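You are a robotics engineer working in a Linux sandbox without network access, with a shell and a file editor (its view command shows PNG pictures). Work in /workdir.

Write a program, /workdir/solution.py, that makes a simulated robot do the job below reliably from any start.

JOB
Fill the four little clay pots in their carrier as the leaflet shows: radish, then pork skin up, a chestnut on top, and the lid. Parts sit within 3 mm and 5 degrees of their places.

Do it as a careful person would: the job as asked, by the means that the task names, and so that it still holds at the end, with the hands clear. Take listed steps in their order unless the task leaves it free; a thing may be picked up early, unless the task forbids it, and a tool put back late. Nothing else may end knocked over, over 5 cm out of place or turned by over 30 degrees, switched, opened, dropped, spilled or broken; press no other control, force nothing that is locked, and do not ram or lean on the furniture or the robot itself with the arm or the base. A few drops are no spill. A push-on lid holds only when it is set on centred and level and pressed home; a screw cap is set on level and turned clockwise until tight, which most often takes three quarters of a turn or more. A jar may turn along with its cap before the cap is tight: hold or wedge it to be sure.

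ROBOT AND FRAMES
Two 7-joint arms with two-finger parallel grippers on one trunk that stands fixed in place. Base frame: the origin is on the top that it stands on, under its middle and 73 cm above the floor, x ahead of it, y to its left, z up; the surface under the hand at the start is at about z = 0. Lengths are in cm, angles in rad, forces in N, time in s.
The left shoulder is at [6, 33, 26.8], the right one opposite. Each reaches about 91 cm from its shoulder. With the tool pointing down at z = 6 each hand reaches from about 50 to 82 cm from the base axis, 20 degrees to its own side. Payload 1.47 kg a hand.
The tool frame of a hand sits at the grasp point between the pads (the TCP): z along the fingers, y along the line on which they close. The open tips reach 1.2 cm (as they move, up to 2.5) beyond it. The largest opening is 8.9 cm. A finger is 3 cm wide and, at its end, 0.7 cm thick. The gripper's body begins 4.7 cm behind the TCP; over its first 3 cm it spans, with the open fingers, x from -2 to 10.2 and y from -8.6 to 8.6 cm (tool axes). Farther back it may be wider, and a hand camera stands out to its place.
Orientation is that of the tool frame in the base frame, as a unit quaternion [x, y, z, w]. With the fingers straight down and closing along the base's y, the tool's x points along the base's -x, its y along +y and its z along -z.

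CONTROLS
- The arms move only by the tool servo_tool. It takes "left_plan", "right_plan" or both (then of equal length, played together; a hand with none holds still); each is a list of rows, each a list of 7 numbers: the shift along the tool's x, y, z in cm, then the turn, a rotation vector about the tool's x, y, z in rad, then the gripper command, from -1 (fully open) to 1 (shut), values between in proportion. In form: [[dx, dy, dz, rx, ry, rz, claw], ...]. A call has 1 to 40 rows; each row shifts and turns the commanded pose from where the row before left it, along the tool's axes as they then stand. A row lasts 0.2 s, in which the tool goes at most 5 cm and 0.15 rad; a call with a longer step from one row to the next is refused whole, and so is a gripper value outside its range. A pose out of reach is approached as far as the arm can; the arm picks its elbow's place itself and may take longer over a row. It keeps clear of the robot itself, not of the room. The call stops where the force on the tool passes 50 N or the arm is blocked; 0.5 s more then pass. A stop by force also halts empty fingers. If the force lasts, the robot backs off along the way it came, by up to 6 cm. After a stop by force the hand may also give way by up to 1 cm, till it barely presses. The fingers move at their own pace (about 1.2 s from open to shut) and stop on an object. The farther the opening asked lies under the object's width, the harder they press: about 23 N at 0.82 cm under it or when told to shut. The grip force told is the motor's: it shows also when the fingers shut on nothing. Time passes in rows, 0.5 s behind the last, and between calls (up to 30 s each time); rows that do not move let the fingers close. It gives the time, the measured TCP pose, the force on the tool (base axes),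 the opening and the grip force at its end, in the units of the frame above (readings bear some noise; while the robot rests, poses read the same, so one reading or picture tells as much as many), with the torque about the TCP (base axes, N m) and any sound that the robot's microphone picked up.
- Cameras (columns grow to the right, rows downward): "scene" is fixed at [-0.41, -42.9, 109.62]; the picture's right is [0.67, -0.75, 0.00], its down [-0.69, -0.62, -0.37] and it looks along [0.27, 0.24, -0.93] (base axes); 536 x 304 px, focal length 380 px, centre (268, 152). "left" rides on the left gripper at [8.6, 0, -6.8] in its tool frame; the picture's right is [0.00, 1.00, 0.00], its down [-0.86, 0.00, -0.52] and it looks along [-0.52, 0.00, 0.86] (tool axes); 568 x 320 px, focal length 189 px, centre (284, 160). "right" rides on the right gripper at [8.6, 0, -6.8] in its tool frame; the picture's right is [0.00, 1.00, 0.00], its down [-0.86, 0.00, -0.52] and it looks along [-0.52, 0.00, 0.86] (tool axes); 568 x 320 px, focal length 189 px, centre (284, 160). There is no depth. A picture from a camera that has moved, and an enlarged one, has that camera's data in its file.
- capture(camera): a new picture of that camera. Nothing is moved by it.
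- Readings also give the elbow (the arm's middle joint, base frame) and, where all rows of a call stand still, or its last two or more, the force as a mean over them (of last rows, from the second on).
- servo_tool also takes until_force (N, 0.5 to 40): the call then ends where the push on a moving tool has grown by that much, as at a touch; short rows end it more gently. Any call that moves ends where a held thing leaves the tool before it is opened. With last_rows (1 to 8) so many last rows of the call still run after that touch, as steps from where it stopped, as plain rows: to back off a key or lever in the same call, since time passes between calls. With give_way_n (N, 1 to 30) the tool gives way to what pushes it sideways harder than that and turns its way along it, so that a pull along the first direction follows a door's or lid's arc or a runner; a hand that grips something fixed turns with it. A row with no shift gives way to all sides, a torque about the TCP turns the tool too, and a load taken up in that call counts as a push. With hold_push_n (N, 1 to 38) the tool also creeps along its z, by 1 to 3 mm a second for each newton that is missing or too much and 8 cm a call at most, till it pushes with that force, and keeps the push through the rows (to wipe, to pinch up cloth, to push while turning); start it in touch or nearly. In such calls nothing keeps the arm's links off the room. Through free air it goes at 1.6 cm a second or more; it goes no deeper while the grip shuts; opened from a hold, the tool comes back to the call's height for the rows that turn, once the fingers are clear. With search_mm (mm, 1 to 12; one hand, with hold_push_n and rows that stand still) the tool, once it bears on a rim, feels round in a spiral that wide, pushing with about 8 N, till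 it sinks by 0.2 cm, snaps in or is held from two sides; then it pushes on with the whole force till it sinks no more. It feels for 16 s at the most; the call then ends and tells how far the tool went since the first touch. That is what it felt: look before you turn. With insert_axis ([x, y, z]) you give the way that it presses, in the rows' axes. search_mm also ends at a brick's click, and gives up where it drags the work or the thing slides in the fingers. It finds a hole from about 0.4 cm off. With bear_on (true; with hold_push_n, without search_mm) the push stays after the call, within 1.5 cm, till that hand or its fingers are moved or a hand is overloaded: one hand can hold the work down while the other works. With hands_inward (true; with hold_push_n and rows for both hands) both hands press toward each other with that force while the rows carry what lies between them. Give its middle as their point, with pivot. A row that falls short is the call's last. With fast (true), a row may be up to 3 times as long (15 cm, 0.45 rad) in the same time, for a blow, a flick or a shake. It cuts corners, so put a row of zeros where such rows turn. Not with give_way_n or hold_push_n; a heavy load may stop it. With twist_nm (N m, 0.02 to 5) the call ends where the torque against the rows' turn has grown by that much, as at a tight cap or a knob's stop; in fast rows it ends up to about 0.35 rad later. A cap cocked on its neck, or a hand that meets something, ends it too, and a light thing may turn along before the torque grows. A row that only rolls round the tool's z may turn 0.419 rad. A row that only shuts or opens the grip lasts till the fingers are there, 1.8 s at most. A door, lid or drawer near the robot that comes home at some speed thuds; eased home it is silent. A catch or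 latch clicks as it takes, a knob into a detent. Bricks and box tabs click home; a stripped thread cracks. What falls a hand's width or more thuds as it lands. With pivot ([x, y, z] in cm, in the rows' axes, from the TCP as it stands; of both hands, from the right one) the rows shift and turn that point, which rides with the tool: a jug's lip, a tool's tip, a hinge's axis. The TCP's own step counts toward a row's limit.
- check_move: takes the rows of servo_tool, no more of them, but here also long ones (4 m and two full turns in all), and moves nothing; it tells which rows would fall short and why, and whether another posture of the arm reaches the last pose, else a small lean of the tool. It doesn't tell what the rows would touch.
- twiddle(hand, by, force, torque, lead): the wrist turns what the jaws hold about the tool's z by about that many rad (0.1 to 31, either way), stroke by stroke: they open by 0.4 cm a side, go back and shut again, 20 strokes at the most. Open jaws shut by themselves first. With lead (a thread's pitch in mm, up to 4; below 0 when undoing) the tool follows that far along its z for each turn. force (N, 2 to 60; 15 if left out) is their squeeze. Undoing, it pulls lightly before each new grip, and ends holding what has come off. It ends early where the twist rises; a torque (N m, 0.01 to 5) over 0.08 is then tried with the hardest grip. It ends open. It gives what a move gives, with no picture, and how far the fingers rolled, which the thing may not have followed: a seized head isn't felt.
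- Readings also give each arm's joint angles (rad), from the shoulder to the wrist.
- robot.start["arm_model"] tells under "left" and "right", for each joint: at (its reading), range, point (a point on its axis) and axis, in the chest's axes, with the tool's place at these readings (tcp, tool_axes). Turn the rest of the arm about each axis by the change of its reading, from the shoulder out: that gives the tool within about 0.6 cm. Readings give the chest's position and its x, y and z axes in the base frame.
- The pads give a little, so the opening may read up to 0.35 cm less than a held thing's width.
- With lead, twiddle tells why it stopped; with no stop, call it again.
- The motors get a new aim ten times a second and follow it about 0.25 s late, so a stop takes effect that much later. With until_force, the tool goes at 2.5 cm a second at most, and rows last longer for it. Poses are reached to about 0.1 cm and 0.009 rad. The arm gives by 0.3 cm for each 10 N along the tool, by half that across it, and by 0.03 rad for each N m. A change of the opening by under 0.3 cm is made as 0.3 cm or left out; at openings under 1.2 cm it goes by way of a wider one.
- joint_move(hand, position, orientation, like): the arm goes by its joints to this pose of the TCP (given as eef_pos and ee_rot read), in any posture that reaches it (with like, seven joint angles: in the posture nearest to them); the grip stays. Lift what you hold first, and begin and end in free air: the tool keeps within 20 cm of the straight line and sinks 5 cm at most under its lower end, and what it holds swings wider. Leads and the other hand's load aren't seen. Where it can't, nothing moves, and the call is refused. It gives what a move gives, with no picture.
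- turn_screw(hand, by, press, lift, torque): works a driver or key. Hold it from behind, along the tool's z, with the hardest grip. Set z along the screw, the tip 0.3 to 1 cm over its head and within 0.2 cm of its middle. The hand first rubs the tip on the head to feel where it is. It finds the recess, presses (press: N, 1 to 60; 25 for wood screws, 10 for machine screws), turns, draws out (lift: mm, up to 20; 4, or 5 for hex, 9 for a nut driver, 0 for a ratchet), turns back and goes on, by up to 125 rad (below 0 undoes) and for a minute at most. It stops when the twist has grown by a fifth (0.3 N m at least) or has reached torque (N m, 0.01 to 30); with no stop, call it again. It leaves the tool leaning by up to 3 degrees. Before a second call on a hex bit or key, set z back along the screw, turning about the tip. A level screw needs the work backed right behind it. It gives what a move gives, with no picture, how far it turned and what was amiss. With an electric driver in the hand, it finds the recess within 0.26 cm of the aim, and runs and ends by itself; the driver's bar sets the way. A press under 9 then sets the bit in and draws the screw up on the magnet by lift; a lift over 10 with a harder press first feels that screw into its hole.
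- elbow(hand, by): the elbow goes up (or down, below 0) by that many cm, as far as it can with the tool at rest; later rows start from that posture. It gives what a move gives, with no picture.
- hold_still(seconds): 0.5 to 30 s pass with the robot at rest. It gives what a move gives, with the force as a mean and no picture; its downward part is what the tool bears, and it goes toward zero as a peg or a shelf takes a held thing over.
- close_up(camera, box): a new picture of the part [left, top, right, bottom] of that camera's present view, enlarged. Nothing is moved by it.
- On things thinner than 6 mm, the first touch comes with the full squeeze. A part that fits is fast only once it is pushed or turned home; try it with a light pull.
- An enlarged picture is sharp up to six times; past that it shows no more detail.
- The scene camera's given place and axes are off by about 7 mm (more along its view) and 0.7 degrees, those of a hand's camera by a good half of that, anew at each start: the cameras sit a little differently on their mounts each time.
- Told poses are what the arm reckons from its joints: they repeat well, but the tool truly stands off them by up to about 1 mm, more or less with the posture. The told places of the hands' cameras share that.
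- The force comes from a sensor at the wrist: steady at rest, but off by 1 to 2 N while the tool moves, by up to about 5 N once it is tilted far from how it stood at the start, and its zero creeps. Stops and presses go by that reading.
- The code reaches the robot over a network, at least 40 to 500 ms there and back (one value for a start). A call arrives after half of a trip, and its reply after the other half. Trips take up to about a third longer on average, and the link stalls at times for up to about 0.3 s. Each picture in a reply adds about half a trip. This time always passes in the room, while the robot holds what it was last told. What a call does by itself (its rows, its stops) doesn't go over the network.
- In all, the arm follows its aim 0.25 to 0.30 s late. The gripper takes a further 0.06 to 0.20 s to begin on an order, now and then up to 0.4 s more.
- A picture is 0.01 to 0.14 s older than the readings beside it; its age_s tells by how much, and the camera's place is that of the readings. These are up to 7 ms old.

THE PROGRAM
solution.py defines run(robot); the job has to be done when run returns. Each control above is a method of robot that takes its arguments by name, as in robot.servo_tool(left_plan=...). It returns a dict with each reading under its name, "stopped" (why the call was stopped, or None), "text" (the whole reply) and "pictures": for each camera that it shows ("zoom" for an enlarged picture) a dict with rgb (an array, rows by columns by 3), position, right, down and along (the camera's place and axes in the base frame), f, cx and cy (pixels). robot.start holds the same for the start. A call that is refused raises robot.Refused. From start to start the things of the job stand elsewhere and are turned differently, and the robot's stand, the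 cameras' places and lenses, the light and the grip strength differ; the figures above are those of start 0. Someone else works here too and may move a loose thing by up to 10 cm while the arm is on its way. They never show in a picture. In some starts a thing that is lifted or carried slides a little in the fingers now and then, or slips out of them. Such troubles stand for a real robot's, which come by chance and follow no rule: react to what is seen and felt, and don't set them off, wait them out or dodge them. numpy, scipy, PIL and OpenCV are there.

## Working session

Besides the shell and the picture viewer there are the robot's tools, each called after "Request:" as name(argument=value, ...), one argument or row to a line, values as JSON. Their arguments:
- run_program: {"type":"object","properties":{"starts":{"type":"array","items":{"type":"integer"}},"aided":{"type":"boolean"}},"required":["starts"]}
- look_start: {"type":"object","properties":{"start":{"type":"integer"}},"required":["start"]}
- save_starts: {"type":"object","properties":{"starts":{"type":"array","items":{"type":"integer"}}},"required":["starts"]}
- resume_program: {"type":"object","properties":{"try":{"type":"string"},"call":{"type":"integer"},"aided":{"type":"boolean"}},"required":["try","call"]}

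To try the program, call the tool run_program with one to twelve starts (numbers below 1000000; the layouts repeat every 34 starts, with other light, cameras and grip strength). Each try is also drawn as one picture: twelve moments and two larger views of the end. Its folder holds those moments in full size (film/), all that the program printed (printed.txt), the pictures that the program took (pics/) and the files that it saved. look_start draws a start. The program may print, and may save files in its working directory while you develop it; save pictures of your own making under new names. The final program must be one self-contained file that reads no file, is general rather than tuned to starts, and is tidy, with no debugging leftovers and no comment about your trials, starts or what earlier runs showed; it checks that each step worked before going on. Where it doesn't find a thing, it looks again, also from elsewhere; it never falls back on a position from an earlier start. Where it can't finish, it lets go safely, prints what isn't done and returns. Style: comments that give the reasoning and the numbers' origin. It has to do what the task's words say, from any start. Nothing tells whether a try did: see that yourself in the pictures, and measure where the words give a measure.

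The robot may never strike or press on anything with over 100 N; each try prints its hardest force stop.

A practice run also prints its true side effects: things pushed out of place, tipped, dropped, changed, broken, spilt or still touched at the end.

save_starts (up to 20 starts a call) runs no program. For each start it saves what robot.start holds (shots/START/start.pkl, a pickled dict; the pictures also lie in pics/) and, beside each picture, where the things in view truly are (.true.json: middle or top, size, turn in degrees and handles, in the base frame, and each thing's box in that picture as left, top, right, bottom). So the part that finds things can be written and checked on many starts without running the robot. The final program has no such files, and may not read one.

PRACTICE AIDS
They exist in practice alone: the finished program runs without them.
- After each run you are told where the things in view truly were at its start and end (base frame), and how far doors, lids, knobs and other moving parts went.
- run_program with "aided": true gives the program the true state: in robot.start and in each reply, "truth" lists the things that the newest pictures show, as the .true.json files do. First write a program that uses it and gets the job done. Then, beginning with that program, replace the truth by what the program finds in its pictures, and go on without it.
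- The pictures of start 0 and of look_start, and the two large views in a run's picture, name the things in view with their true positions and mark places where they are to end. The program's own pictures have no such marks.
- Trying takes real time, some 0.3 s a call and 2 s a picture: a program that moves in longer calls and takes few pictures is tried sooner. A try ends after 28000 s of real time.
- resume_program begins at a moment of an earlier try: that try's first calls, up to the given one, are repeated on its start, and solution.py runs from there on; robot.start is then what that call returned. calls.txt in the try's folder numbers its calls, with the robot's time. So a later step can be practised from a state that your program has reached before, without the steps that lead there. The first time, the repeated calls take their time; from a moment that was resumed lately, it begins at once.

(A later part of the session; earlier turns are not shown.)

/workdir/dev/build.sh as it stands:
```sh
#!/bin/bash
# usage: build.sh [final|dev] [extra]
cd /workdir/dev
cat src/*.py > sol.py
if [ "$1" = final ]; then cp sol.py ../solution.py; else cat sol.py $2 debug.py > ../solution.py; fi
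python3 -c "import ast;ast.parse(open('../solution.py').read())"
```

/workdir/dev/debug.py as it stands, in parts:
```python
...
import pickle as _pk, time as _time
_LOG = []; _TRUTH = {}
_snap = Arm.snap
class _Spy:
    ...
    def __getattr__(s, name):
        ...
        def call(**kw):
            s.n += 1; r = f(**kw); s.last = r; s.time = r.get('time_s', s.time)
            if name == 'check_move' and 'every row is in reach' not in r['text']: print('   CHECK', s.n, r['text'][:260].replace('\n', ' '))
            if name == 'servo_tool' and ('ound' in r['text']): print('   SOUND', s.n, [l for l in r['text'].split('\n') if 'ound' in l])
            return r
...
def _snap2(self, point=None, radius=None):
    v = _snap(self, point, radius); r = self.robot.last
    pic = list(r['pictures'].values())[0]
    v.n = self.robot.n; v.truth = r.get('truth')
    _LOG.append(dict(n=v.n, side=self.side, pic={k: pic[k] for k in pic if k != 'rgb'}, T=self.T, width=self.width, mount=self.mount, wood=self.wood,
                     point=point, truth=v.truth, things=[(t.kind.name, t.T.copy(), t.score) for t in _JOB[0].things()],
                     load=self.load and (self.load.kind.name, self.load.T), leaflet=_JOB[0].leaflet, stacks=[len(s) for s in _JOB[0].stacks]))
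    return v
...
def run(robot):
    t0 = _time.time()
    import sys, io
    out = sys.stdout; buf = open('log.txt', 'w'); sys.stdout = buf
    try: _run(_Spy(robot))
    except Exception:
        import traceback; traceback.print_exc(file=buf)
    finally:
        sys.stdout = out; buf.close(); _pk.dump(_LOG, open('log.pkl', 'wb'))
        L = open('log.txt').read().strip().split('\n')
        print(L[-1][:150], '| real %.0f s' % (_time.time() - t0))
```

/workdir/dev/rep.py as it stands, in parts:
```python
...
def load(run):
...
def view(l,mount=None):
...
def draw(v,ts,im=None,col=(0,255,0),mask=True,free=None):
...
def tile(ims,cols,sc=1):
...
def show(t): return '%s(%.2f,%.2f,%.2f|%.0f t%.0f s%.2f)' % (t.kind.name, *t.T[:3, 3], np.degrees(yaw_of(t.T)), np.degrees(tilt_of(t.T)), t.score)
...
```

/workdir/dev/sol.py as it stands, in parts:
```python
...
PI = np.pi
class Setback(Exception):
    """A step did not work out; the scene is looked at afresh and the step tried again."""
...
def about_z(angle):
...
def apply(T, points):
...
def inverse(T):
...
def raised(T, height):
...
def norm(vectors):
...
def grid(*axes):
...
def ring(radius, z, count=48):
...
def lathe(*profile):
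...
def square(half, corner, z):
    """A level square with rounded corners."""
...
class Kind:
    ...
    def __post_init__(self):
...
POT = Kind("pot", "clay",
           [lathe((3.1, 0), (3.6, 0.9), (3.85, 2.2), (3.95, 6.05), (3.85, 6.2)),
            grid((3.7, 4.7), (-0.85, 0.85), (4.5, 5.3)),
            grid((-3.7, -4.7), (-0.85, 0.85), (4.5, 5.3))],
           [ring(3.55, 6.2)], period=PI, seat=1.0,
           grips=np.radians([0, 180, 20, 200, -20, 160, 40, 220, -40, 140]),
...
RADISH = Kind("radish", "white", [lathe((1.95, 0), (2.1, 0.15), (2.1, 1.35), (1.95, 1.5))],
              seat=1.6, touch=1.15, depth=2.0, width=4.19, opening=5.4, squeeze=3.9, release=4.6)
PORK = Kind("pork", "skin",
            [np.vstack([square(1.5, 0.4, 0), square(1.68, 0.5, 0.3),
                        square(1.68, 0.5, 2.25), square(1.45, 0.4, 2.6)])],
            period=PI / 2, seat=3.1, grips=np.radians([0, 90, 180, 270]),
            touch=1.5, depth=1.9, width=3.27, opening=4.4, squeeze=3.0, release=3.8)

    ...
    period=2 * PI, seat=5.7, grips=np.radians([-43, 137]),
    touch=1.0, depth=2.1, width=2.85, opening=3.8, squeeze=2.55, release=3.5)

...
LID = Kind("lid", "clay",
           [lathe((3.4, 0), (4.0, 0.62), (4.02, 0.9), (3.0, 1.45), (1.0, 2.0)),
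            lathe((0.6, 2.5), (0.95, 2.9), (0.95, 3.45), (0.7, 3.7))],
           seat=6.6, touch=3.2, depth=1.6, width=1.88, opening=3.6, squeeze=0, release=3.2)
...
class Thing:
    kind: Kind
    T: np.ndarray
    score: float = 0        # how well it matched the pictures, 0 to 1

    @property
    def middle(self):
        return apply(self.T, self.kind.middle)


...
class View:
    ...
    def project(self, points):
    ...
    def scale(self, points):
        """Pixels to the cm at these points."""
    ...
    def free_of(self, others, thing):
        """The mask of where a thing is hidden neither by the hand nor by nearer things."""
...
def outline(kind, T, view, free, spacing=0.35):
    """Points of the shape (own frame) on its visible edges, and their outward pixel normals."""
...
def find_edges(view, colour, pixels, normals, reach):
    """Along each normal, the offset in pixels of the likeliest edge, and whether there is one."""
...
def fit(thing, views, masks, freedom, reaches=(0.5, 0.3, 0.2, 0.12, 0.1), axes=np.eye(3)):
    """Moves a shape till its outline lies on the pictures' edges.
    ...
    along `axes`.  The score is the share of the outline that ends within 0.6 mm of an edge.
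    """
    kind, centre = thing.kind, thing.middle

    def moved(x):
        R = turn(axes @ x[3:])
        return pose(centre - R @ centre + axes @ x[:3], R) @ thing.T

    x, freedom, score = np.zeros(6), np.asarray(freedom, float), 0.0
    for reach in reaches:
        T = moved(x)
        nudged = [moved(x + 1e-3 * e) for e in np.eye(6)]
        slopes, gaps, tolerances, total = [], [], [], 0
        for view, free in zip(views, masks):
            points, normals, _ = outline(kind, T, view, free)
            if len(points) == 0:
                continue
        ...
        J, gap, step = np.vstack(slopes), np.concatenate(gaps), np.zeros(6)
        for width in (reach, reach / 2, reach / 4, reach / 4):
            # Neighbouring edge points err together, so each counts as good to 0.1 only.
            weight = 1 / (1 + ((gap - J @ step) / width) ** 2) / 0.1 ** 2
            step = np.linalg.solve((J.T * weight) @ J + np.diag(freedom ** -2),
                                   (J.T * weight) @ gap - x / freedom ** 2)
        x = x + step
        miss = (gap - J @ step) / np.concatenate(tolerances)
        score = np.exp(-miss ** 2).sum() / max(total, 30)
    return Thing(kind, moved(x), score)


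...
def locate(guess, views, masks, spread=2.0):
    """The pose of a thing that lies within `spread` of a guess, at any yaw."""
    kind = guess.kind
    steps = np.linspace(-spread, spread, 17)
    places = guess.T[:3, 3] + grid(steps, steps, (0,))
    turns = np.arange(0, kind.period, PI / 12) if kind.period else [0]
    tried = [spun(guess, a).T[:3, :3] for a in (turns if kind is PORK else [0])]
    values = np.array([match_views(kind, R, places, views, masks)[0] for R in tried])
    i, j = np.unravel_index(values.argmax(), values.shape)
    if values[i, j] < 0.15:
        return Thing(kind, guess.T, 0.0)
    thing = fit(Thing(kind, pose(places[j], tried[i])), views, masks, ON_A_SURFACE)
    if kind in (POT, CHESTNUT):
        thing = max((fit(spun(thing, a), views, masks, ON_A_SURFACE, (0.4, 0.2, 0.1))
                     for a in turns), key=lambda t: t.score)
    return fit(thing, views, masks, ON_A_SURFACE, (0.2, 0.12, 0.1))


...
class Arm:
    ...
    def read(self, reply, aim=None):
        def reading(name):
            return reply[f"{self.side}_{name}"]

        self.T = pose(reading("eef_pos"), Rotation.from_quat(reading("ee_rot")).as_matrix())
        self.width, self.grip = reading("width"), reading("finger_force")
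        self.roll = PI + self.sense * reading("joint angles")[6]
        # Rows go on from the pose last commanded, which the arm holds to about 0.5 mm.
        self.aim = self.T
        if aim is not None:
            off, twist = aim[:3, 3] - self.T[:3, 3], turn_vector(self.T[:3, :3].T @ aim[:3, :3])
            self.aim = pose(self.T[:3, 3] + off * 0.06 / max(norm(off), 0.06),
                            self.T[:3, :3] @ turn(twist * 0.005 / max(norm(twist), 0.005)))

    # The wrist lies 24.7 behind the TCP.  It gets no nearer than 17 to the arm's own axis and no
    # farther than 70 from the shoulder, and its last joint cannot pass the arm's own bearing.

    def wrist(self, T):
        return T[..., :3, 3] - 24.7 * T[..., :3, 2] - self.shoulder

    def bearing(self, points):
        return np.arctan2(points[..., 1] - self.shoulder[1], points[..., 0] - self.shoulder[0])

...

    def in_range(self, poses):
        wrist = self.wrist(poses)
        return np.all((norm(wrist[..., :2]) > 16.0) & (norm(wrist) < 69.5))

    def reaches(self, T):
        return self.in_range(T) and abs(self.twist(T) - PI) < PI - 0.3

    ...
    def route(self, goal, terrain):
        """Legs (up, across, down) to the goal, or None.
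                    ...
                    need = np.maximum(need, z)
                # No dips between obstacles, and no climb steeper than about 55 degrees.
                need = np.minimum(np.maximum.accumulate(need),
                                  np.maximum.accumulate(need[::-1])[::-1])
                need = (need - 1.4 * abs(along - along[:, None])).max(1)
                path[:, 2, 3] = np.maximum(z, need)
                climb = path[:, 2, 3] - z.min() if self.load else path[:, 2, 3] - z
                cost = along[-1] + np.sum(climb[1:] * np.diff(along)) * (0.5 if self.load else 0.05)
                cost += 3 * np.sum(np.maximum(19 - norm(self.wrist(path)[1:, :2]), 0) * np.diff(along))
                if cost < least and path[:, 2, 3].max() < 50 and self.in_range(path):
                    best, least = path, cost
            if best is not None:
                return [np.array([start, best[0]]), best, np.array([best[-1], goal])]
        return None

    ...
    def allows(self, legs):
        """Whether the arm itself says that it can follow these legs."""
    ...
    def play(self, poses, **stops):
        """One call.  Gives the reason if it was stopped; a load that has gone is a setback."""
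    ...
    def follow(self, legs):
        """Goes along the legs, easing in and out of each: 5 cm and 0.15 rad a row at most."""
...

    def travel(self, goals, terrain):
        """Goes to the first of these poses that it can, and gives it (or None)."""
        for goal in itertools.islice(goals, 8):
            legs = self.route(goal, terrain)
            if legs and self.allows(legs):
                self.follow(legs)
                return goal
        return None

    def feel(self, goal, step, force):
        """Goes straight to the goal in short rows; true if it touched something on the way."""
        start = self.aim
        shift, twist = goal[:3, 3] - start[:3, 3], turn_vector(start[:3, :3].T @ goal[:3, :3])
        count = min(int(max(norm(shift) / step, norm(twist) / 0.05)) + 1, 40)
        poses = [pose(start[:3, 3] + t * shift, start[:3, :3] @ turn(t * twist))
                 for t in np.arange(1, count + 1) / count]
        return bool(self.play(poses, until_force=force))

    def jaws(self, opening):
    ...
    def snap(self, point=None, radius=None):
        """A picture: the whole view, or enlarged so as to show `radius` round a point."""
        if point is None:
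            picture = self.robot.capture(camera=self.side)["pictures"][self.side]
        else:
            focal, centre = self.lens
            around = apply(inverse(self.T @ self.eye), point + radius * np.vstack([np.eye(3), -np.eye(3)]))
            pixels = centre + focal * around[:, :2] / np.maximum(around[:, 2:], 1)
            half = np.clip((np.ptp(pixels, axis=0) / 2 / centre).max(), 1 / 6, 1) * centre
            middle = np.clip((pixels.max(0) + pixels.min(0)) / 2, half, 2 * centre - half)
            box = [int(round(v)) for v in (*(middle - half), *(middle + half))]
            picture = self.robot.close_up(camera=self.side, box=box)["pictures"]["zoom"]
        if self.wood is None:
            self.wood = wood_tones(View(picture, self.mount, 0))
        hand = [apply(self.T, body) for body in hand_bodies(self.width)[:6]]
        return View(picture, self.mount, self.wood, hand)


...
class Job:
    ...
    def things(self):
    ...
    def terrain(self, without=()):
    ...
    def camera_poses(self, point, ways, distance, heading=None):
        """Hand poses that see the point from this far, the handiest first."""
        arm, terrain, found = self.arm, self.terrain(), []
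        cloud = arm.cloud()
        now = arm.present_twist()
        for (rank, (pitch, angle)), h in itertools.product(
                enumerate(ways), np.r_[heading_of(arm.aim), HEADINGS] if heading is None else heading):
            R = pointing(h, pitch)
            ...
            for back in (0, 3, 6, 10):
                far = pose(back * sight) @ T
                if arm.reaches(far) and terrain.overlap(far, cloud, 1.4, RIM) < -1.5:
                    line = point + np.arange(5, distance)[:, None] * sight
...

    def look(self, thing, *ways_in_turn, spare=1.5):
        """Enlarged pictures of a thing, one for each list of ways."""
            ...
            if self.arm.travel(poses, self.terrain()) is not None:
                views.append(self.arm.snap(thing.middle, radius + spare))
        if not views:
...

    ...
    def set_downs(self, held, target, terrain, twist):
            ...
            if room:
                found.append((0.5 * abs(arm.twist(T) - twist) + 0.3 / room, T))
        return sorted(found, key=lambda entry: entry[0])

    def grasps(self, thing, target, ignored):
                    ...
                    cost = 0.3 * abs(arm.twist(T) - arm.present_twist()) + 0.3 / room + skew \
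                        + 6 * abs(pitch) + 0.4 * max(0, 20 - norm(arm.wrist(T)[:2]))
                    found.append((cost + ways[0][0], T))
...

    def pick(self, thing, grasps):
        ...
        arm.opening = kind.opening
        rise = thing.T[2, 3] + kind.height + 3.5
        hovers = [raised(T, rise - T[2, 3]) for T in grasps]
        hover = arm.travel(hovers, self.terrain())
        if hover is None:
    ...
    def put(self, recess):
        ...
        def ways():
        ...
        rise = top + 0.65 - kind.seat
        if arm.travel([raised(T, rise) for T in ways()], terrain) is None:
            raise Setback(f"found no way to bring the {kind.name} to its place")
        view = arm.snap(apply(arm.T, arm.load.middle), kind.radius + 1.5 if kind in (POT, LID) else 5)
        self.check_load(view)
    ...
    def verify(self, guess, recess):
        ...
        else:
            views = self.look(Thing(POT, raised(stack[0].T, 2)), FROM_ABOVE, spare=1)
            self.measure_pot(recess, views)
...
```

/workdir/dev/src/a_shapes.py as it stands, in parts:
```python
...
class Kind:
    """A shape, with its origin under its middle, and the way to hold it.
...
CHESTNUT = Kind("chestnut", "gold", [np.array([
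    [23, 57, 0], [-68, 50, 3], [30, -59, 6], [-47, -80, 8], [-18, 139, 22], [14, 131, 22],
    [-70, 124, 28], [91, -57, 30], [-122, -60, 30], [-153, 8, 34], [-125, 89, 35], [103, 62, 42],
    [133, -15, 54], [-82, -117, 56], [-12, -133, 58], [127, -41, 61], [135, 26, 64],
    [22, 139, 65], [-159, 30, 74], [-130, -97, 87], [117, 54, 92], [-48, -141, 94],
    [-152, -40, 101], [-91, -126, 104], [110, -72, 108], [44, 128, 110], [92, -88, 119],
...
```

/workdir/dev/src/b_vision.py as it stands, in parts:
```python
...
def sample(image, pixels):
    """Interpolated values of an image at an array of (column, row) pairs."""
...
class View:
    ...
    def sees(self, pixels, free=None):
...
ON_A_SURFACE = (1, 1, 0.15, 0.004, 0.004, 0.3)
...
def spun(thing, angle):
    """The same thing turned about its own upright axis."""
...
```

Request:
run_program(
  starts=[1],
  aided=true,
)

```text
start 1: the program ran to its end; ended at 168 s after 76 calls; force stops 0; side effects: none; picture: runs/018_start1/film.png
truly, at the start (base frame, cm): bamboo carrier middle [28.2, -9.5, 1.0], turned -93.0 degrees; radish round middle [48.0, 23.3, 1.3], turned -90.0 degrees; braised pork square middle [47.2, -11.1, 1.8], turned -85.0 degrees; glazed chestnut middle [23.9, -53.5, 1.4], turned -91.0 degrees; little clay lid middle [20.6, -27.7, 1.9], turned -87.0 degrees; little clay pot middle [24.6, 23.6, 3.1], turned -164.0 degrees; radish round middle [48.0, 16.1, 1.3], turned -90.0 degrees; braised pork square middle [47.3, -17.7, 1.8], turned -95.0 degrees; glazed chestnut middle [29.8, -53.7, 1.4], turned -41.0 degrees; little clay lid middle [25.2, -40.0, 1.9], turned -11.0 degrees; little clay pot middle [37.2, 9.3, 3.1], turned -1.0 degrees; radish round middle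 [48.0, 8.9, 1.3], turned -90.0 degrees; braised pork square middle [47.4, -24.3, 1.8], turned -87.0 degrees; glazed chestnut middle [35.8, -53.7, 1.4], turned 9.0 degrees; little clay lid middle [36.9, -27.0, 1.9], turned -87.0 degrees; little clay pot middle [37.3, 20.0, 3.1], turned 11.0 degrees
truly, at the end (base frame, cm): bamboo carrier middle [28.2, -9.5, 1.0], turned -93.0 degrees; little clay pot middle [25.3, 8.7, 3.1], turned -9.0 degrees; radish round middle [48.0, 23.3, 1.3], turned -90.0 degrees; braised pork square middle [47.2, -11.1, 1.8], turned -85.0 degrees; glazed chestnut middle [23.9, -53.4, 1.4], turned -92.0 degrees; little clay lid middle [20.6, -27.7, 1.9], turned -87.0 degrees; radish round middle [48.0, 16.1, 1.3], turned -90.0 degrees; braised pork square middle [47.3, -17.7, 1.8], turned -95.0 degrees; glazed chestnut middle [29.8, -53.6, 1.4], turned -42.0 degrees; little clay lid middle [25.2, -40.0, 1.9], turned -11.0 degrees; little clay pot middle [37.2, 9.3, 3.1], turned -1.0 degrees; radish round middle [48.0, 8.9, 1.3], turned -90.0 degrees; braised pork square middle [47.4, -24.3, 1.8], turned -87.0 degrees; glazed chestnut middle [35.8, -53.7, 1.4], turned 8.0 degrees; little clay lid middle [36.9, -27.0, 1.9], turned -87.0 degrees; little clay pot middle [37.3, 20.0, 3.1], turned 11.0 degrees
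end | real 151 s
```

```bash
cd /workdir; cut -c1-200 $(ls -d runs/* | tail -1)/log.txt
```

```text
out [ 18.7 -65.6  24.9] [-1.4  -0.43  0.18  2.39  0.08  1.18  1.57] [  6. -25.  56.]
out [ 18.7 -65.6  12. ] [-1.12 -0.23 -0.08  2.62 -0.03  0.75  0.02] [  5. -32.  56.]
r28 [ 16.1 -59.1   6.5] [-1.16 -0.32 -0.04  2.91 -0.03  0.55  0.02] [  4. -29.  56.]
r24 [ 14.6 -55.4   6.5] [-1.16 -0.5  -0.05  3.04 -0.05  0.6   0.03] [  2. -24.  55.]
r22 [ 14.  -53.5   6.5] [-1.18 -0.61 -0.04  3.1  -0.04  0.65  0.03] [  1. -22.  54.]
r20 [ 13.3 -51.6   6.4] [-1.02 -0.75 -0.3   3.16 -0.3   0.73  0.19] [ -4. -20.  52.]
r18 [ 12.6 -49.8   6.5] [-0.59 -1.2  -0.99  3.16 -1.    1.18  0.63] [-18. -22.  40.]
r17 [ 12.2 -48.8   6.5] [-0.46 -1.61 -1.22  3.16 -1.22  1.6   0.76] [-23. -24.  28.]
up [ 12.2 -48.8  15.1] [-0.25 -1.65 -0.79  2.99 -0.81  1.76  0.84] [-24. -29.  28.]
out [ 18.7 -65.6  20. ] [ 0.27 -1.18 -1.1   2.4  -0.97  1.57  0.83] [-18. -44.  40.]
out [ 22.3 -74.9  20. ] [ 0.56 -1.07 -1.32  2.08 -1.02  1.53  0.75] [-13. -51.  42.]
elbow [ 22.4 -75.   20. ] [-0.14 -0.06 -1.04  2.16 -0.06  1.02  0.05] [  6. -38.  56.]
tw1.0 [ 18.7 -65.6  15. ] [-0.58 -0.36 -0.61  2.58 -0.27  0.87  2.36] [ -1. -32.  56.]
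tw0.6 [ 18.6 -65.6  15. ] [-0.65 -0.34 -0.55  2.58 -0.23  0.87  2.72] [ -0. -32.  56.]
tw0.3 [ 18.6 -65.6  15. ] [-0.71 -0.34 -0.49  2.58 -0.2   0.87  3.  ] [  0. -32.  56.]
tw1.0 [ 18.6 -65.6  15. ] [-0.57 -0.36 -0.62  2.58 -0.27  0.88  2.35] [ -1. -32.  56.]
tw3.1 [ 18.7 -65.6  15. ] [-0.19 -0.53 -0.98  2.56 -0.53  0.96  0.43] [ -7. -35.  54.]
tw5.3 [ 18.7 -65.6  15. ] [ 0.14 -0.93 -1.2   2.51 -0.91  1.25 -1.44] [-16. -41.  46.]
tw5.7 [ 18.7 -65.5  15. ] [ 0.18 -1.01 -1.22  2.5  -0.96  1.32 -1.8 ] [-17. -42.  44.]
tw6.0 [ 18.7 -65.7  15. ] [ 0.2  -1.06 -1.22  2.49 -0.99  1.36 -2.07] [-17. -43.  43.]
tw3.1 [ 18.7 -65.7  14.9] [-0.18 -0.53 -0.99  2.56 -0.54  0.97  0.43] [ -7. -35.  54.]
elbow [ 18.7 -65.6  15. ] [-0.7  -0.33 -0.49  2.58 -0.2   0.87  0.16] [  0. -32.  56.]
probe 0 True [ 26.84 -53.65   2.89] tip 0.44
probe 0.6 True [ 26.87 -53.01   2.9 ] tip 0.45
probe 0.9 True [ 26.88 -52.68   2.89] tip 0.44
probe 1.2 True [ 26.89 -52.37   2.92] tip 0.47
probe 1.5 True [ 26.84 -52.15   2.89] tip 0.44
probe 2.0 True [ 26.83 -51.57   3.48] tip 1.03
probe 3.0 True [ 26.89 -50.61   3.49] tip 1.04
probe 4.2 True [ 26.81 -49.45   3.48] tip 1.03
probe 4.8 True [ 26.89 -48.81   3.5 ] tip 1.05
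probe 6 True [ 26.85 -47.57   2.4 ] tip -0.05
pork 3.3 3.36 0.6
pork 3.0 3.24 11.6
pork 2.7 3.19 16.7
pork 2.4 3.12 25.0
pork 0 3.12 25.4
4.78 times; it has an f, cx and cy of its own
end
```

```bash
cd /workdir/dev/src; python3 - <<'E'
def sub(f,a,b,n=1):
    s=open(f).read(); assert a in s,(f,a); open(f,'w').write(s.replace(a,b) if n==0 else s.replace(a,b,n))
sub('a_shapes.py',"""    score: float = 0        # how well it matched the pictures, 0 to 1
""","""    score: float = 0        # how well it matched the pictures, 0 to 1
    support: float = 0      # how many edge points of the pictures it explains
""")
sub('b_vision.py',"""        score = np.exp(-miss ** 2).sum() / max(total, 30)
    return Thing(kind, moved(x), score)""","""        support = np.exp(-miss ** 2).sum()
    return Thing(kind, moved(x), support / max(total, 30), support)""")
sub('b_vision.py',"x, freedom, score = np.zeros(6), np.asarray(freedom, float), 0.0","x, freedom = np.zeros(6), np.asarray(freedom, float)")
sub('b_vision.py',"""                     for a in turns), key=lambda t: t.score)""","""                     for a in turns), key=lambda t: t.support)""")
sub('c_motion.py',"""            around = apply(inverse(self.T @ self.eye), point + radius * np.vstack([np.eye(3), -np.eye(3)]))
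""","""            around = apply(inverse(self.T @ self.eye), point) + ring(radius, 0, 4)
""")
s=open('c_motion.py').read()
a=s.index("    # The wrist lies 24.7"); b=s.index("    def wrist")
s=s[:a]+"""    # The wrist lies 24.7 behind the TCP, and the forearm ends 7.6 beside it.  Upper arm and
    # forearm span 64.9 when straight and 13.1 when folded; a little less with the elbow swung out.
    # The last joint cannot turn the heading through the arm's own bearing.

"""+s[b:]
a=s.index("    def in_range"); b=s.index("    def reaches")
s=s[:a]+"""    def span(self, T):
        wrist = self.wrist(T)
        along = np.sum(wrist * T[..., :3, 2], -1)
        return np.hypot(np.sqrt(np.maximum(norm(wrist) ** 2 - along ** 2, 0)) - 7.6, along)

    def cramp(self, T):
        \"\"\"By how much a pose is too near for the arm to take it with its elbow up.\"\"\"
        return np.maximum(np.maximum(15 - self.span(T), 19 - norm(self.wrist(T)[..., :2])), 0)

    def in_range(self, poses):
        return np.all((self.cramp(poses) < 5) & (self.span(poses) < 63.3))

"""+s[b:]
s=s.replace("""                cost += 3 * np.sum(np.maximum(19 - norm(self.wrist(path)[1:, :2]), 0) * np.diff(along))""","""                cost += 3 * np.sum(self.cramp(path)[1:] * np.diff(along))""")
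s=s.replace("""        self.roll = PI + self.sense * reading("joint angles")[6]
""","""        self.roll = PI + self.sense * reading("joint angles")[6]
        self.elbow = np.array(reading("elbow"))
""")
a=s.index("    def travel"); b=s.index("    def feel")
s=s[:a]+'''    def lift_elbow(self):
        """Turns of the wrist and poses near the foot swing the elbow aside, and there it stays."""
        aside = (about_z(-self.bearing(self.wrist(self.T) + self.shoulder)) @ (self.elbow - self.shoulder))[1]
        if abs(aside) > 11 and self.span(self.T) > 15:
            self.read(self.robot.elbow(hand=self.side, by=40), self.aim)

    def travel(self, goals, terrain, sink=0.0):
        """Goes to the first of these poses that it can, and from which it can then sink so far.
        Gives that pose, or None."""
        if not self.load:
            self.lift_elbow()
        for goal in itertools.islice(goals, 8):
            legs = self.route(goal, terrain)
            if legs and self.allows(legs + [np.array([raised(goal, -sink)])]):
                self.follow(legs)
                return goal
        return None

'''+s[b:]
s=s.replace("""        return bool(self.play(poses, until_force=force))
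""","""        touched = bool(self.play(poses, until_force=force))
        if not touched and norm(self.T[:3, 3] - goal[:3, 3]) > 0.6:
            raise Setback(f"the {self.side} arm fell short")
        return touched
""")
open('c_motion.py','w').write(s)
sub('d_job.py',"if arm.reaches(far) and terrain","if arm.reaches(far) and not arm.cramp(far) and terrain")
sub('d_job.py',"0.4 * max(0, 20 - norm(arm.wrist(T)[:2]))","0.9 * arm.cramp(T)")
sub('d_job.py',"+ 0.3 / room, T))\n        return sorted","+ 0.3 / room + 0.9 * arm.cramp(T), T))\n        return sorted")
sub('d_job.py',"""        rise = thing.T[2, 3] + kind.height + 3.5
        hovers = [raised(T, rise - T[2, 3]) for T in grasps]
        hover = arm.travel(hovers, self.terrain())""","""        rise = kind.height - kind.touch + kind.depth + 3.3
        hovers = [raised(T, rise) for T in grasps]
        hover = arm.travel(hovers, self.terrain(), rise)""")
sub('d_job.py',"for T in ways()], terrain) is None","for T in ways()], terrain, rise * (kind is not RADISH)) is None")
sub('d_job.py',"views.append(self.arm.snap(thing.middle, radius + spare))","views.append(self.arm.snap(thing.middle, norm(thing.kind.points - thing.kind.middle).max() + spare))")
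sub('d_job.py',"def look(self, thing, *ways_in_turn, spare=1.5)","def look(self, thing, *ways_in_turn, spare=1.0)")
sub('d_job.py',"FROM_ABOVE, spare=1)","FROM_ABOVE, spare=0)")
sub('d_job.py',"kind.radius + 1.5 if kind in (POT, LID) else 5)","6 if kind in (POT, LID) else 4.5)")
sub('a_shapes.py',"width=3.27, opening=4.4, squeeze=3.0","width=3.3, opening=4.4, squeeze=3.12")
sub('a_shapes.py',"touch=1.0, depth=2.1, width=2.85, opening=3.8","touch=0.9, depth=2.0, width=2.85, opening=3.6")
E
cd /workdir; cat > dev/shape.py <<'E'
import sys; sys.path.insert(0,'dev')
from rep import *
import sol
def groups(runs,name):
    G=[]
    for r in runs:
        L=load(r)
        for i,l in enumerate(L):
            if l['point'] is None or l['load'] or i+1>=len(L) or L[i+1]['point'] is None or norm(L[i+1]['point']-l['point'])>.01 or L[i+1]['load']: continue
            ts=things(l); t=min(ts,key=lambda t:norm(t.middle-l['point']))
            if t.kind.name!=name or norm(t.middle-l['point'])>.01: continue
            vs=[view(l),view(L[i+1])]; G.append((t,vs,[v.free_of(ts,t) for v in vs],(r,l['n'])))
    return G
def refine(G,kind,make,p0,rounds=4,zsig=0.05):
    p=np.array(p0,float); T=[locate(t,vs,ms) for t,vs,ms,_ in G]
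    for it in range(rounds):
        kind.solids,kind.marks=make(p); kind.__post_init__(); obs=[]
        for g,(t,vs,ms,_) in enumerate(G):
            T[g]=fit(T[g],vs,ms,(1,1,.3,.004,.004,.3),(.2,.12,.1))
            if T[g].score<.4: continue
            for v,m in zip(vs,ms):
                P,n,part=outline(kind,T[g].T,v,m); px=v.project(apply(T[g].T,P)); sc=v.scale(T[g].middle)
                o,ok=find_edges(v,kind.colour,px,n,sc*(.3 if it<2 else .12)); obs.append((g,v,n[ok],(px+o[:,None]*n)[ok],part[ok],sc))
        def res(x):
            s,m=make(x[:len(p)]); B=list(s)+list(m); d=x[len(p):].reshape(-1,3); out=[]
            for g,v,n,tg,part,sc in obs:
                for j,b in enumerate(B):
                    k=part==j; px=v.project(apply(T[g].T,b)+d[g]); out.append(((px@n[k].T).max(0)-(n[k]*tg[k]).sum(1))/sc)
            z=np.array([T[g].T[2,3]-G[g][0].T[2,3] for g in range(len(G))])
            return np.concatenate(out+[(x[:len(p)]-p0)*.15,(d[:,2]+z)*0.1/zsig,d[:,:2].ravel()*.01])
        r=least_squares(res,np.r_[p,np.zeros(3*len(G))],loss='soft_l1',f_scale=.02,max_nfev=12); p=r.x[:len(p)]
        print(np.round(p,2).tolist(),'med',np.median(abs(r.fun)).round(4),'scores',np.round([t.score for t in T],2),'z',np.round([t.T[2,3] for t in T],2))
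    return T
if __name__=='__main__':
    name=sys.argv[1]; G=groups(sys.argv[2:],name); print(len(G))
    if name=='pot':
        G=[g for g in G if g[0].T[2,3]<.3]
        for g in G: g[0].T[2,3]=0
        def make(p):
            ear=np.vstack([grid((3.7,p[7]-.2),(-p[8],p[8]),(p[9]+.2,p[10]-.2)),grid((3.7,p[7]),(.2-p[8],p[8]-.2),(p[9]+.2,p[10]-.2)),grid((3.7,p[7]-.2),(.2-p[8],p[8]-.2),(p[9],p[10]))])
            return [lathe((p[0],0),(p[1],.8),(p[2],2.2),(p[3],p[4]),(p[5],6.2)),ear,ear*(-1,1,1)],[ring(p[6],6.15)]
        T=refine(G,POT,make,[3.0,3.5,3.8,3.95,6.0,3.85,3.55,4.7,.9,4.5,5.3])
    if name=='lid':
        for g in G: g[0].T[2,3]=6.6*(g[0].T[2,3]>5)
        make=lambda p:([lathe((3.4,0),(p[0],.62),(p[1],p[2]),(3.0,p[3]),(1.0,2.0)),lathe((.6,p[4]),(p[5],p[6]),(p[5],p[7]),(p[8],3.7))],[])
        T=refine(G,LID,make,[4,4.02,.9,1.45,2.5,.95,2.9,3.45,.7])
    if name=='pork':
        for g in G: g[0].T[2,3]=.48
        make=lambda p:([np.vstack([square(p[0],p[1],0),square(p[2],p[3],p[4]),square(p[5],p[6],p[7]),square(p[8],p[9],p[10])])],[])
        T=refine(G,PORK,make,[1.5,.4,1.68,.5,.3,1.68,.5,2.25,1.45,.4,2.6])
    if name=='radish':
        for g in G: g[0].T[2,3]=.48
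        make=lambda p:([lathe((p[0],0),(p[1],.15),(p[2],1.35),(p[3],1.5))],[])
        T=refine(G,RADISH,make,[1.95,2.1,2.1,1.95])
    print(*[show(t) for t in T[:8]])
    tile([draw(v,[t]) for t,g in list(zip(T,G))[:3] for v in g[1]],2,.8)
E
dev/build.sh dev; time python3 dev/shape.py pot 16
```

```text
10
[3.0, 3.35, 3.8, 3.98, 6.07, 3.89, 3.53, 4.71, 0.91, 4.7, 5.19] med 0.0169 scores [0.6  0.57 0.6  0.63 0.62 0.68 0.66] z [0.15 0.14 0.17 0.17 0.18 0.19 0.23]
[3.0, 3.37, 3.8, 3.98, 6.1, 3.89, 3.52, 4.71, 0.91, 4.73, 5.17] med 0.0157 scores [0.8  0.73 0.77 0.86 0.75 0.79 0.89] z [0.07 0.08 0.14 0.1  0.11 0.13 0.11]
[3.0, 3.36, 3.79, 3.99, 6.06, 3.9, 3.52, 4.7, 0.9, 4.73, 5.18] med 0.0137 scores [0.81 0.74 0.78 0.85 0.76 0.78 0.9 ] z [0.07 0.08 0.13 0.1  0.11 0.12 0.1 ]
[3.0, 3.37, 3.8, 3.98, 6.09, 3.89, 3.52, 4.7, 0.9, 4.73, 5.18] med 0.0132 scores [0.81 0.74 0.79 0.85 0.76 0.78 0.89] z [0.07 0.08 0.13 0.1  0.11 0.12 0.1 ]
pot(25.28,8.57,0.07|-32 t0 s0.81) pot(25.24,8.55,0.08|15 t0 s0.74) pot(37.18,9.20,0.13|12 t0 s0.79) pot(37.19,9.18,0.10|-1 t0 s0.85) pot(37.27,19.88,0.11|-14 t0 s0.76) pot(37.29,19.89,0.12|5 t0 s0.78) pot(24.58,23.45,0.10|15 t0 s0.89)
real	0m6.186s
user	0m7.858s
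sys	0m0.382s
```

```bash
cd /workdir/dev/src; cat > ../ed.py <<'E'
def sub(f,a,b,n=1):
    f='/workdir/dev/src/'+f; s=open(f).read(); assert a in s,(f,a); open(f,'w').write(s.replace(a,b) if n==0 else s.replace(a,b,n))
def between(f,a,b,new):
    f='/workdir/dev/src/'+f; s=open(f).read(); i=s.index(a); j=s.index(b,i) if b else len(s); open(f,'w').write(s[:i]+new+s[j:])
E
PYTHONPATH=.. python3 - <<'E'
from ed import *
between('a_shapes.py','POT = Kind("pot"','           grips=np.radians([0, 180, 20','''EAR = np.vstack([grid((3.7, 4.5), (-0.9, 0.9), (4.85, 5.05)), grid((3.7, 4.7), (-0.7, 0.7), (4.85, 5.05)),
                 grid((3.7, 4.5), (-0.7, 0.7), (4.7, 5.2))])
POT = Kind("pot", "clay",
           [lathe((3.0, 0), (3.37, 0.8), (3.8, 2.2), (3.98, 6.09), (3.89, 6.2)), EAR, EAR * (-1, 1, 1)],
           [ring(3.52, 6.15)], period=PI, seat=1.0,
''')
between('b_vision.py','    if kind in (POT, CHESTNUT):\n        thing = max','    return fit(thing, views, masks, ON_A_SURFACE, (0.2','''    if kind is POT:     # clay where the ears are, none just beside them
        ears, beside = (apply(thing.T, grid((-4.45, 4.45), ys, (4.95,))) for ys in ((-0.6, 0, 0.6), (-1.3, 1.3)))

        def clay(points, angle):
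            R = thing.T[:3, :3] @ about_z(angle) @ thing.T[:3, :3].T
            points = thing.T[:3, 3] + (points - thing.T[:3, 3]) @ R.T
            return sum(np.mean(sample(view.colours["clay"], view.project(points))
                               * view.sees(view.project(points))) for view in views)

        angle = max(np.arange(0, PI, 0.03), key=lambda a: clay(ears, a) - clay(beside, a))
        thing = fit(spun(thing, angle), views, masks, ON_A_SURFACE, (0.35, 0.25))
    if kind is CHESTNUT:
        thing = max((fit(spun(thing, a), views, masks, ON_A_SURFACE, (0.3, 0.15))
                     for a in turns), key=lambda t: t.support)
''')
E
cd /workdir; python3 - <<'E'
s=open('dev/debug.py').read()
s=s.replace("v.n = self.robot.n;","v.n = self.robot.n; print('   pic', v.n, 'elbow', np.round(self.elbow)) if self.elbow[2] < 42 else 0;")
s=s.replace("            s.n += 1; r = f(**kw);","            s.n += 1; t0 = _time.time(); r = f(**kw); _REAL[name] = _REAL.get(name, 0) + _time.time() - t0;")
s=s.replace("_LOG = [];","_LOG = []; _REAL = {};")
s=s.replace("    finally:\n","    finally:\n        buf.write('real %s cpu %.0f\\n' % ({k: round(v) for k, v in _REAL.items()}, _time.process_time()))\n")
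s=s.replace("print(L[-1][:150]","print(L[-2][:150]")
open('dev/debug.py','w').write(s)
E
dev/build.sh dev; python3 - <<'E'
import sys; sys.path.insert(0,'/workdir/dev')
from shape import *
for t,vs,ms,_ in groups([16],'pot'): print(_,show(locate(t,vs,ms)))
E
```

```text
(16, 68) pot(25.28,8.57,0.07|-9 t0 s0.91)
(16, 81) pot(25.25,8.55,0.08|-9 t0 s0.81)
(16, 98) pot(33.38,-13.80,0.79|-52 t0 s0.47)
(16, 107) pot(37.18,9.20,0.13|-1 t0 s0.86)
(16, 120) pot(37.19,9.18,0.09|-1 t0 s0.86)
(16, 137) pot(22.70,-15.02,1.08|-5 t0 s0.87)
(16, 146) pot(37.26,19.88,0.11|11 t0 s0.82)
(16, 159) pot(37.29,19.89,0.11|11 t0 s0.81)
(16, 176) pot(23.19,-4.62,1.12|-36 t0 s0.91)
(16, 186) pot(24.58,23.45,0.10|16 t0 s0.90)
```

Request:
run_program(
  starts=[1,2],
  aided=true,
)

```text
start 1: the program ran to its end; ended at 582 s after 426 calls; force stops 0; side effects: none; picture: runs/019_start1/film.png
truly, at the start (base frame, cm): bamboo carrier middle [28.2, -9.5, 1.0], turned -93.0 degrees; radish round middle [48.0, 23.3, 1.3], turned -90.0 degrees; braised pork square middle [47.2, -11.1, 1.8], turned -85.0 degrees; glazed chestnut middle [23.9, -53.5, 1.4], turned -91.0 degrees; little clay lid middle [20.6, -27.7, 1.9], turned -87.0 degrees; little clay pot middle [24.6, 23.6, 3.1], turned -164.0 degrees; radish round middle [48.0, 16.1, 1.3], turned -90.0 degrees; braised pork square middle [47.3, -17.7, 1.8], turned -95.0 degrees; glazed chestnut middle [29.8, -53.7, 1.4], turned -41.0 degrees; little clay lid middle [25.2, -40.0, 1.9], turned -11.0 degrees; little clay pot middle [37.2, 9.3, 3.1], turned -1.0 degrees; radish round middle [48.0, 8.9, 1.3], turned -90.0 degrees; braised pork square middle [47.4, -24.3, 1.8], turned -87.0 degrees; glazed chestnut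 middle [35.8, -53.7, 1.4], turned 9.0 degrees; little clay lid middle [36.9, -27.0, 1.9], turned -87.0 degrees; little clay pot middle [37.3, 20.0, 3.1], turned 11.0 degrees
truly, at the end (base frame, cm): bamboo carrier middle [28.2, -9.5, 1.0], turned -93.0 degrees; little clay pot middle [33.1, -14.9, 4.1], turned 86.0 degrees; radish round middle [33.6, -4.5, 2.4], turned -128.0 degrees; braised pork square middle [23.2, -4.3, 4.4], turned -93.0 degrees; glazed chestnut middle [23.9, -53.5, 1.4], turned -91.0 degrees; little clay lid middle [20.6, -27.7, 1.9], turned -87.0 degrees; little clay pot middle [33.6, -4.5, 4.1], turned -94.0 degrees; radish round middle [23.3, -4.0, 2.4], turned -136.0 degrees; glazed chestnut middle [29.8, -53.7, 1.4], turned -41.0 degrees; little clay lid middle [25.2, -40.0, 1.9], turned -11.0 degrees; little clay pot middle [22.9, -14.6, 4.1], turned -91.0 degrees; radish round middle [33.0, -15.1, 2.4], turned -124.0 degrees; glazed chestnut middle [35.8, -53.7, 1.4], turned 9.0 degrees; little clay lid middle [36.9, -27.0, 1.9], turned -87.0 degrees; little clay pot middle [23.3, -4.0, 4.1], turned 87.0 degrees; radish round middle [22.8, -14.7, 2.4], turned -127.0 degrees
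done [3, 3, 3, 3] setbacks 4 time 582.2 | real 708 s

start 2: the program ran to its end; ended at 567 s after 441 calls; force stops 0; side effects: none; picture: runs/019_start2/film.png
truly, at the start (base frame, cm): bamboo carrier middle [30.8, -21.0, 1.0], turned -95.0 degrees; little clay pot middle [18.8, -1.4, 3.1], turned 20.0 degrees; radish round middle [48.0, 13.3, 1.3], turned -90.0 degrees; braised pork square middle [49.3, -19.6, 1.8], turned -86.0 degrees; glazed chestnut middle [25.9, -59.6, 1.4], turned -90.0 degrees; little clay lid middle [21.5, -41.3, 1.9], turned -95.0 degrees; little clay pot middle [12.5, 16.5, 3.1], turned 138.0 degrees; radish round middle [48.0, 6.1, 1.3], turned -90.0 degrees; braised pork square middle [49.3, -26.2, 1.8], turned -96.0 degrees; glazed chestnut middle [31.9, -59.7, 1.4], turned -40.0 degrees; little clay lid middle [34.8, -69.2, 1.9], turned -16.0 degrees; little clay pot middle [33.6, -2.3, 3.1], turned -6.0 degrees; radish round middle [48.0, -1.1, 1.3], turned -90.0 degrees; braised pork square middle [49.3, -32.8, 1.8], turned -88.0 degrees; glazed chestnut middle [37.8, -59.6, 1.4], turned 10.0 degrees; little clay lid middle [36.5, -38.4, 1.9], turned -89.0 degrees
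truly, at the end (base frame, cm): bamboo carrier middle [30.8, -21.0, 1.0], turned -95.0 degrees; little clay pot middle [35.4, -26.6, 4.1], turned 85.0 degrees; radish round middle [36.4, -16.4, 2.4], turned -121.0 degrees; braised pork square middle [25.0, -25.6, 4.4], turned -95.0 degrees; glazed chestnut middle [26.0, -59.9, 1.4], turned -88.0 degrees; little clay lid middle [21.5, -41.3, 1.9], turned -95.0 degrees; little clay pot middle [26.0, -15.3, 4.1], turned 85.0 degrees; braised pork square middle [25.9, -15.5, 4.4], turned -95.0 degrees; glazed chestnut middle [32.0, -59.9, 1.4], turned -39.0 degrees; little clay lid middle [34.8, -69.2, 1.9], turned -16.0 degrees; little clay pot middle [25.1, -25.6, 4.1], turned -89.0 degrees; glazed chestnut middle [37.9, -59.7, 1.4], turned 11.0 degrees; little clay lid middle [36.5, -38.4, 1.9], turned -89.0 degrees; little clay pot middle [36.4, -16.4, 4.1], turned 85.0 degrees; radish round middle [25.9, -15.2, 2.4], turned -113.0 degrees; braised pork square middle [35.5, -26.6, 4.4], turned -96.0 degrees
done [3, 3, 3, 3] setbacks 4 time 566.7 | real 689 s
```

```bash
cd /workdir; ls -d runs/* | tail -2; cut -c1-200 $(ls -d runs/*start1 | tail -1)/log.txt
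```

```text
runs/019_start1
runs/019_start2
carrier [ 27.75 -10.15 -92.86   1.72]
leaflet [ 53.39 -10.43   1.59]
mount left [ 0.181   0.1554  0.4169 -0.0023  0.0008 -0.0058] [28.16 -9.66] -93.0946529125911 0.9909847434119279
mount right [ 0.242  -0.1315  0.0017  0.0025  0.0039  0.0047] [28.19 -9.61] -92.96659901253516 0.9800960878517502
== pot 62 89.0
examine pot(25.50,8.57,0.00|-93 t0 s0.81) pot(25.24,8.56,0.11|-9 t0 s0.87)
gripped pot 7.88 26.9 at [25.34  8.63  5.73]
held pot shift [ 0.17 -0.   -0.02] turn [-0.   0.6 -0.3] score 0.78
touch True [-0.04  0.01  0.15]
placed pot(33.07,-15.08,1.06|87 t1 s0.91) off [ 0.01 -0.04  0.06] yaw -0.4
== pot 90 129.6
examine pot(37.00,9.07,0.00|-93 t0 s0.86) pot(37.17,9.14,0.10|-1 t0 s0.85)
gripped pot 7.88 28.1 at [37.11  9.13  5.74]
held pot shift [-0.04  0.01  0.24] turn [-0.2  1.  -0.2] score 0.71
touch True [ 0.02 -0.02  0.19]
placed pot(22.83,-14.70,1.06|-91 t0 s0.91) off [0.17 0.11 0.06] yaw 2.5
== pot 116 162.3
examine pot(37.50,19.57,0.00|-93 t0 s0.82) pot(37.27,19.87,0.09|11 t0 s0.86)
gripped pot 7.88 27.6 at [37.28 19.87  5.72]
held pot shift [ 0.18 -0.01 -0.01] turn [ 0.1  0.8 -0.4] score 0.79
touch True [0.   0.02 0.16]
placed pot(23.26,-4.06,1.09|86 t0 s0.90) off [-0.08 -0.01  0.09] yaw -0.6
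== pot 142 193.9
examine pot(24.50,23.57,0.00|-93 t0 s0.82) pot(24.59,23.45,0.08|16 t0 s0.87)
gripped pot 7.88 27.5 at [24.6  23.48  5.73]
held pot shift [ 0.19  0.02 -0.05] turn [0.1 1.1 1. ] score 0.78
touch True [-0.02 -0.04  0.19]
placed pot(33.60,-4.59,1.04|-94 t0 s0.89) off [-0.09 -0.06  0.04] yaw -1.4
== radish 170 228.3
examine radish(48.00,1.57,0.48|-93 t0 s0.84) radish(47.94,1.55,0.52|-90 t0 s0.98)
gripped radish 4.15 9.6 at [47.9   1.6   3.64]
held radish shift [-0.01 -0.   -0.05] turn [-0.   0.6 -0. ] score 0.86
pot pot(22.83,-14.70,1.06|-91 t0 s0.91) pot(22.81,-14.66,1.07|-91 t0 s0.92)
placed radish(22.70,-14.59,1.54|-90 t0 s0.52) off [-0.07 -0.11 -0.06] yaw 0.0
== radish 193 256.5
examine radish(48.00,8.57,0.48|-93 t0 s0.84) radish(47.95,8.73,0.57|-95 t0 s0.97)
gripped radish 4.15 10.2 at [47.92  8.74  3.71]
held radish shift [-0.01 -0.01  0.  ] turn [ 0.   0.7 -0. ] score 0.85
pot pot(33.07,-15.08,1.06|87 t1 s0.91) pot(33.07,-15.07,1.09|87 t1 s0.96)
placed radish(33.05,-14.99,1.55|-95 t0 s0.54) off [-0.08 -0.02 -0.05] yaw 0.0
== radish 216 285.0
examine radish(48.00,16.07,0.48|-93 t0 s0.93) radish(47.96,15.91,0.56|-92 t0 s0.94)
gripped radish 4.15 10.2 at [47.9  15.87  3.67]
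held radish shift [-0.02 -0.   -0.  ] turn [-0.   0.5  0. ] score 0.86
pot pot(23.26,-4.06,1.09|86 t0 s0.90) pot(23.26,-4.09,1.09|87 t0 s0.92)
placed radish(23.26,-3.94,1.55|-97 t0 s0.52) off [-0.15 -0.01 -0.05] yaw -0.0
== radish 239 314.0
examine radish(48.00,23.07,0.48|-93 t0 s0.88) radish(47.97,23.14,0.53|-92 t0 s0.98)
gripped radish 4.15 8.3 at [47.95 23.13  3.7 ]
held radish shift [-0.01  0.01  0.04] turn [-0.   0.2  0. ] score 0.80
pot pot(33.60,-4.59,1.04|-94 t0 s0.89) pot(33.60,-4.60,1.10|-94 t0 s0.94)
placed radish(33.53,-4.51,1.53|-88 t0 s0.51) off [-0.08 -0.08 -0.07] yaw -0.0
== pork 262 342.8
pot pot(23.26,-4.09,1.09|87 t0 s0.90) pot(23.26,-4.02,1.10|87 t0 s0.94)
examine pork(47.50,-11.43,0.48|-93 t0 s0.77) pork(47.16,-11.07,0.49|-84 t0 s0.77)
gripped pork 3.29 6.6 at [ 47.11 -11.06   3.95]
held pork shift [-0.23  0.    0.17] turn [-0.   1.4 -0. ] score 0.51
touch False [-0.04  0.    0.09]
pot pot(23.26,-4.02,1.10|87 t0 s0.90) pot(23.21,-4.01,1.10|87 t0 s0.95)
placed pork(23.12,-4.29,3.06|-2 t0 s0.86) off [ 0.29 -0.07 -0.04] yaw 1.1
== pork 293 393.1
pot pot(22.81,-14.66,1.07|-91 t0 s0.91) pot(22.83,-14.58,1.08|-91 t0 s0.92)
examine pork(47.00,-24.43,0.48|-93 t0 s0.87) pork(47.36,-24.24,0.52|-86 t0 s0.76)
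gripped pork 3.29 6.7 at [ 47.41 -24.21   3.91]
held pork shift [-0.22 -0.    0.15] turn [-0.   0.7 -0. ] score 0.56
touch False [0.04 0.02 0.04]
pot pot(22.83,-14.58,1.08|-91 t0 s0.91) pot(22.84,-14.61,1.06|-91 t0 s0.93)
placed pork(22.93,-14.69,3.07|-80 t0 s0.55) off [ 0.07  0.1  -0.03] yaw 12.9
== pork 322 433.0
pot pot(33.60,-4.60,1.10|-94 t0 s0.89) pot(33.60,-4.53,1.06|-94 t0 s0.94)
examine pork(47.50,-30.93,0.48|-93 t0 s0.91) pork(47.39,-30.86,0.51|-91 t0 s0.79)
gripped pork 3.31 4.5 at [ 47.37 -30.84   3.91]
held pork shift [-0.25  0.    0.2 ] turn [-0.   1.6 -0. ] score 0.53
touch False [-0.03  0.01  0.13]
pot pot(33.60,-4.53,1.06|-94 t0 s0.89) pot(33.57,-4.51,1.08|-94 t0 s0.95)
placed pork(33.56,-4.79,3.06|-92 t0 s0.90) off [ 0.28  0.01 -0.04] yaw 1.2
== pork 349 469.8
pot pot(33.07,-15.07,1.09|87 t1 s0.91) pot(33.09,-14.98,1.09|87 t1 s0.92)
examine pork(16.00,-71.43,0.00|-93 t0 s0.76) pork(15.26,-71.66,0.03|-39 t0 s0.16)
SETBACK 361 the pork is not where it seemed to be
== pork 361 487.1
examine pork(25.50,-71.43,0.00|-93 t0 s0.73) pork(24.44,-71.47,0.02|-89 t0 s0.23)
SETBACK 370 the pork is not where it seemed to be
== pork 370 498.4
examine pork(47.50,-17.93,0.48|-93 t0 s0.73) pork(47.26,-17.67,0.47|-4 t0 s0.78)
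gripped pork 3.29 6.0 at [ 47.27 -17.73   3.88]
held pork shift [-0.26  0.    0.16] turn [-0.  1. -0.] score 0.53
touch False [-0.03 -0.01  0.12]
pot pot(33.09,-14.98,1.09|87 t1 s0.91) pot(33.00,-15.00,1.07|86 t1 s0.91)
placed pork(32.84,-14.99,3.05|-23 t0 s0.53) off [-0.   -0.16 -0.05] yaw -19.9
== chestnut 394 532.3
examine chestnut(24.00,-53.43,0.48|-93 t0 s0.85) chestnut(23.81,-53.53,0.49|-93 t0 s0.91)
SETBACK 409 the fingers met something on their way to the chestnut
== chestnut 409 559.6
examine chestnut(23.81,-53.53,0.49|-93 t0 s0.91) chestnut(23.84,-53.55,0.51|-91 t0 s0.92)
SETBACK 424 the fingers met something on their way to the chestnut
done [3, 3, 3, 3] setbacks 4 time 582.2
real {'servo_tool': 528, 'elbow': 14, 'check_move': 51, 'capture': 21, 'close_up': 73} cpu 22
```

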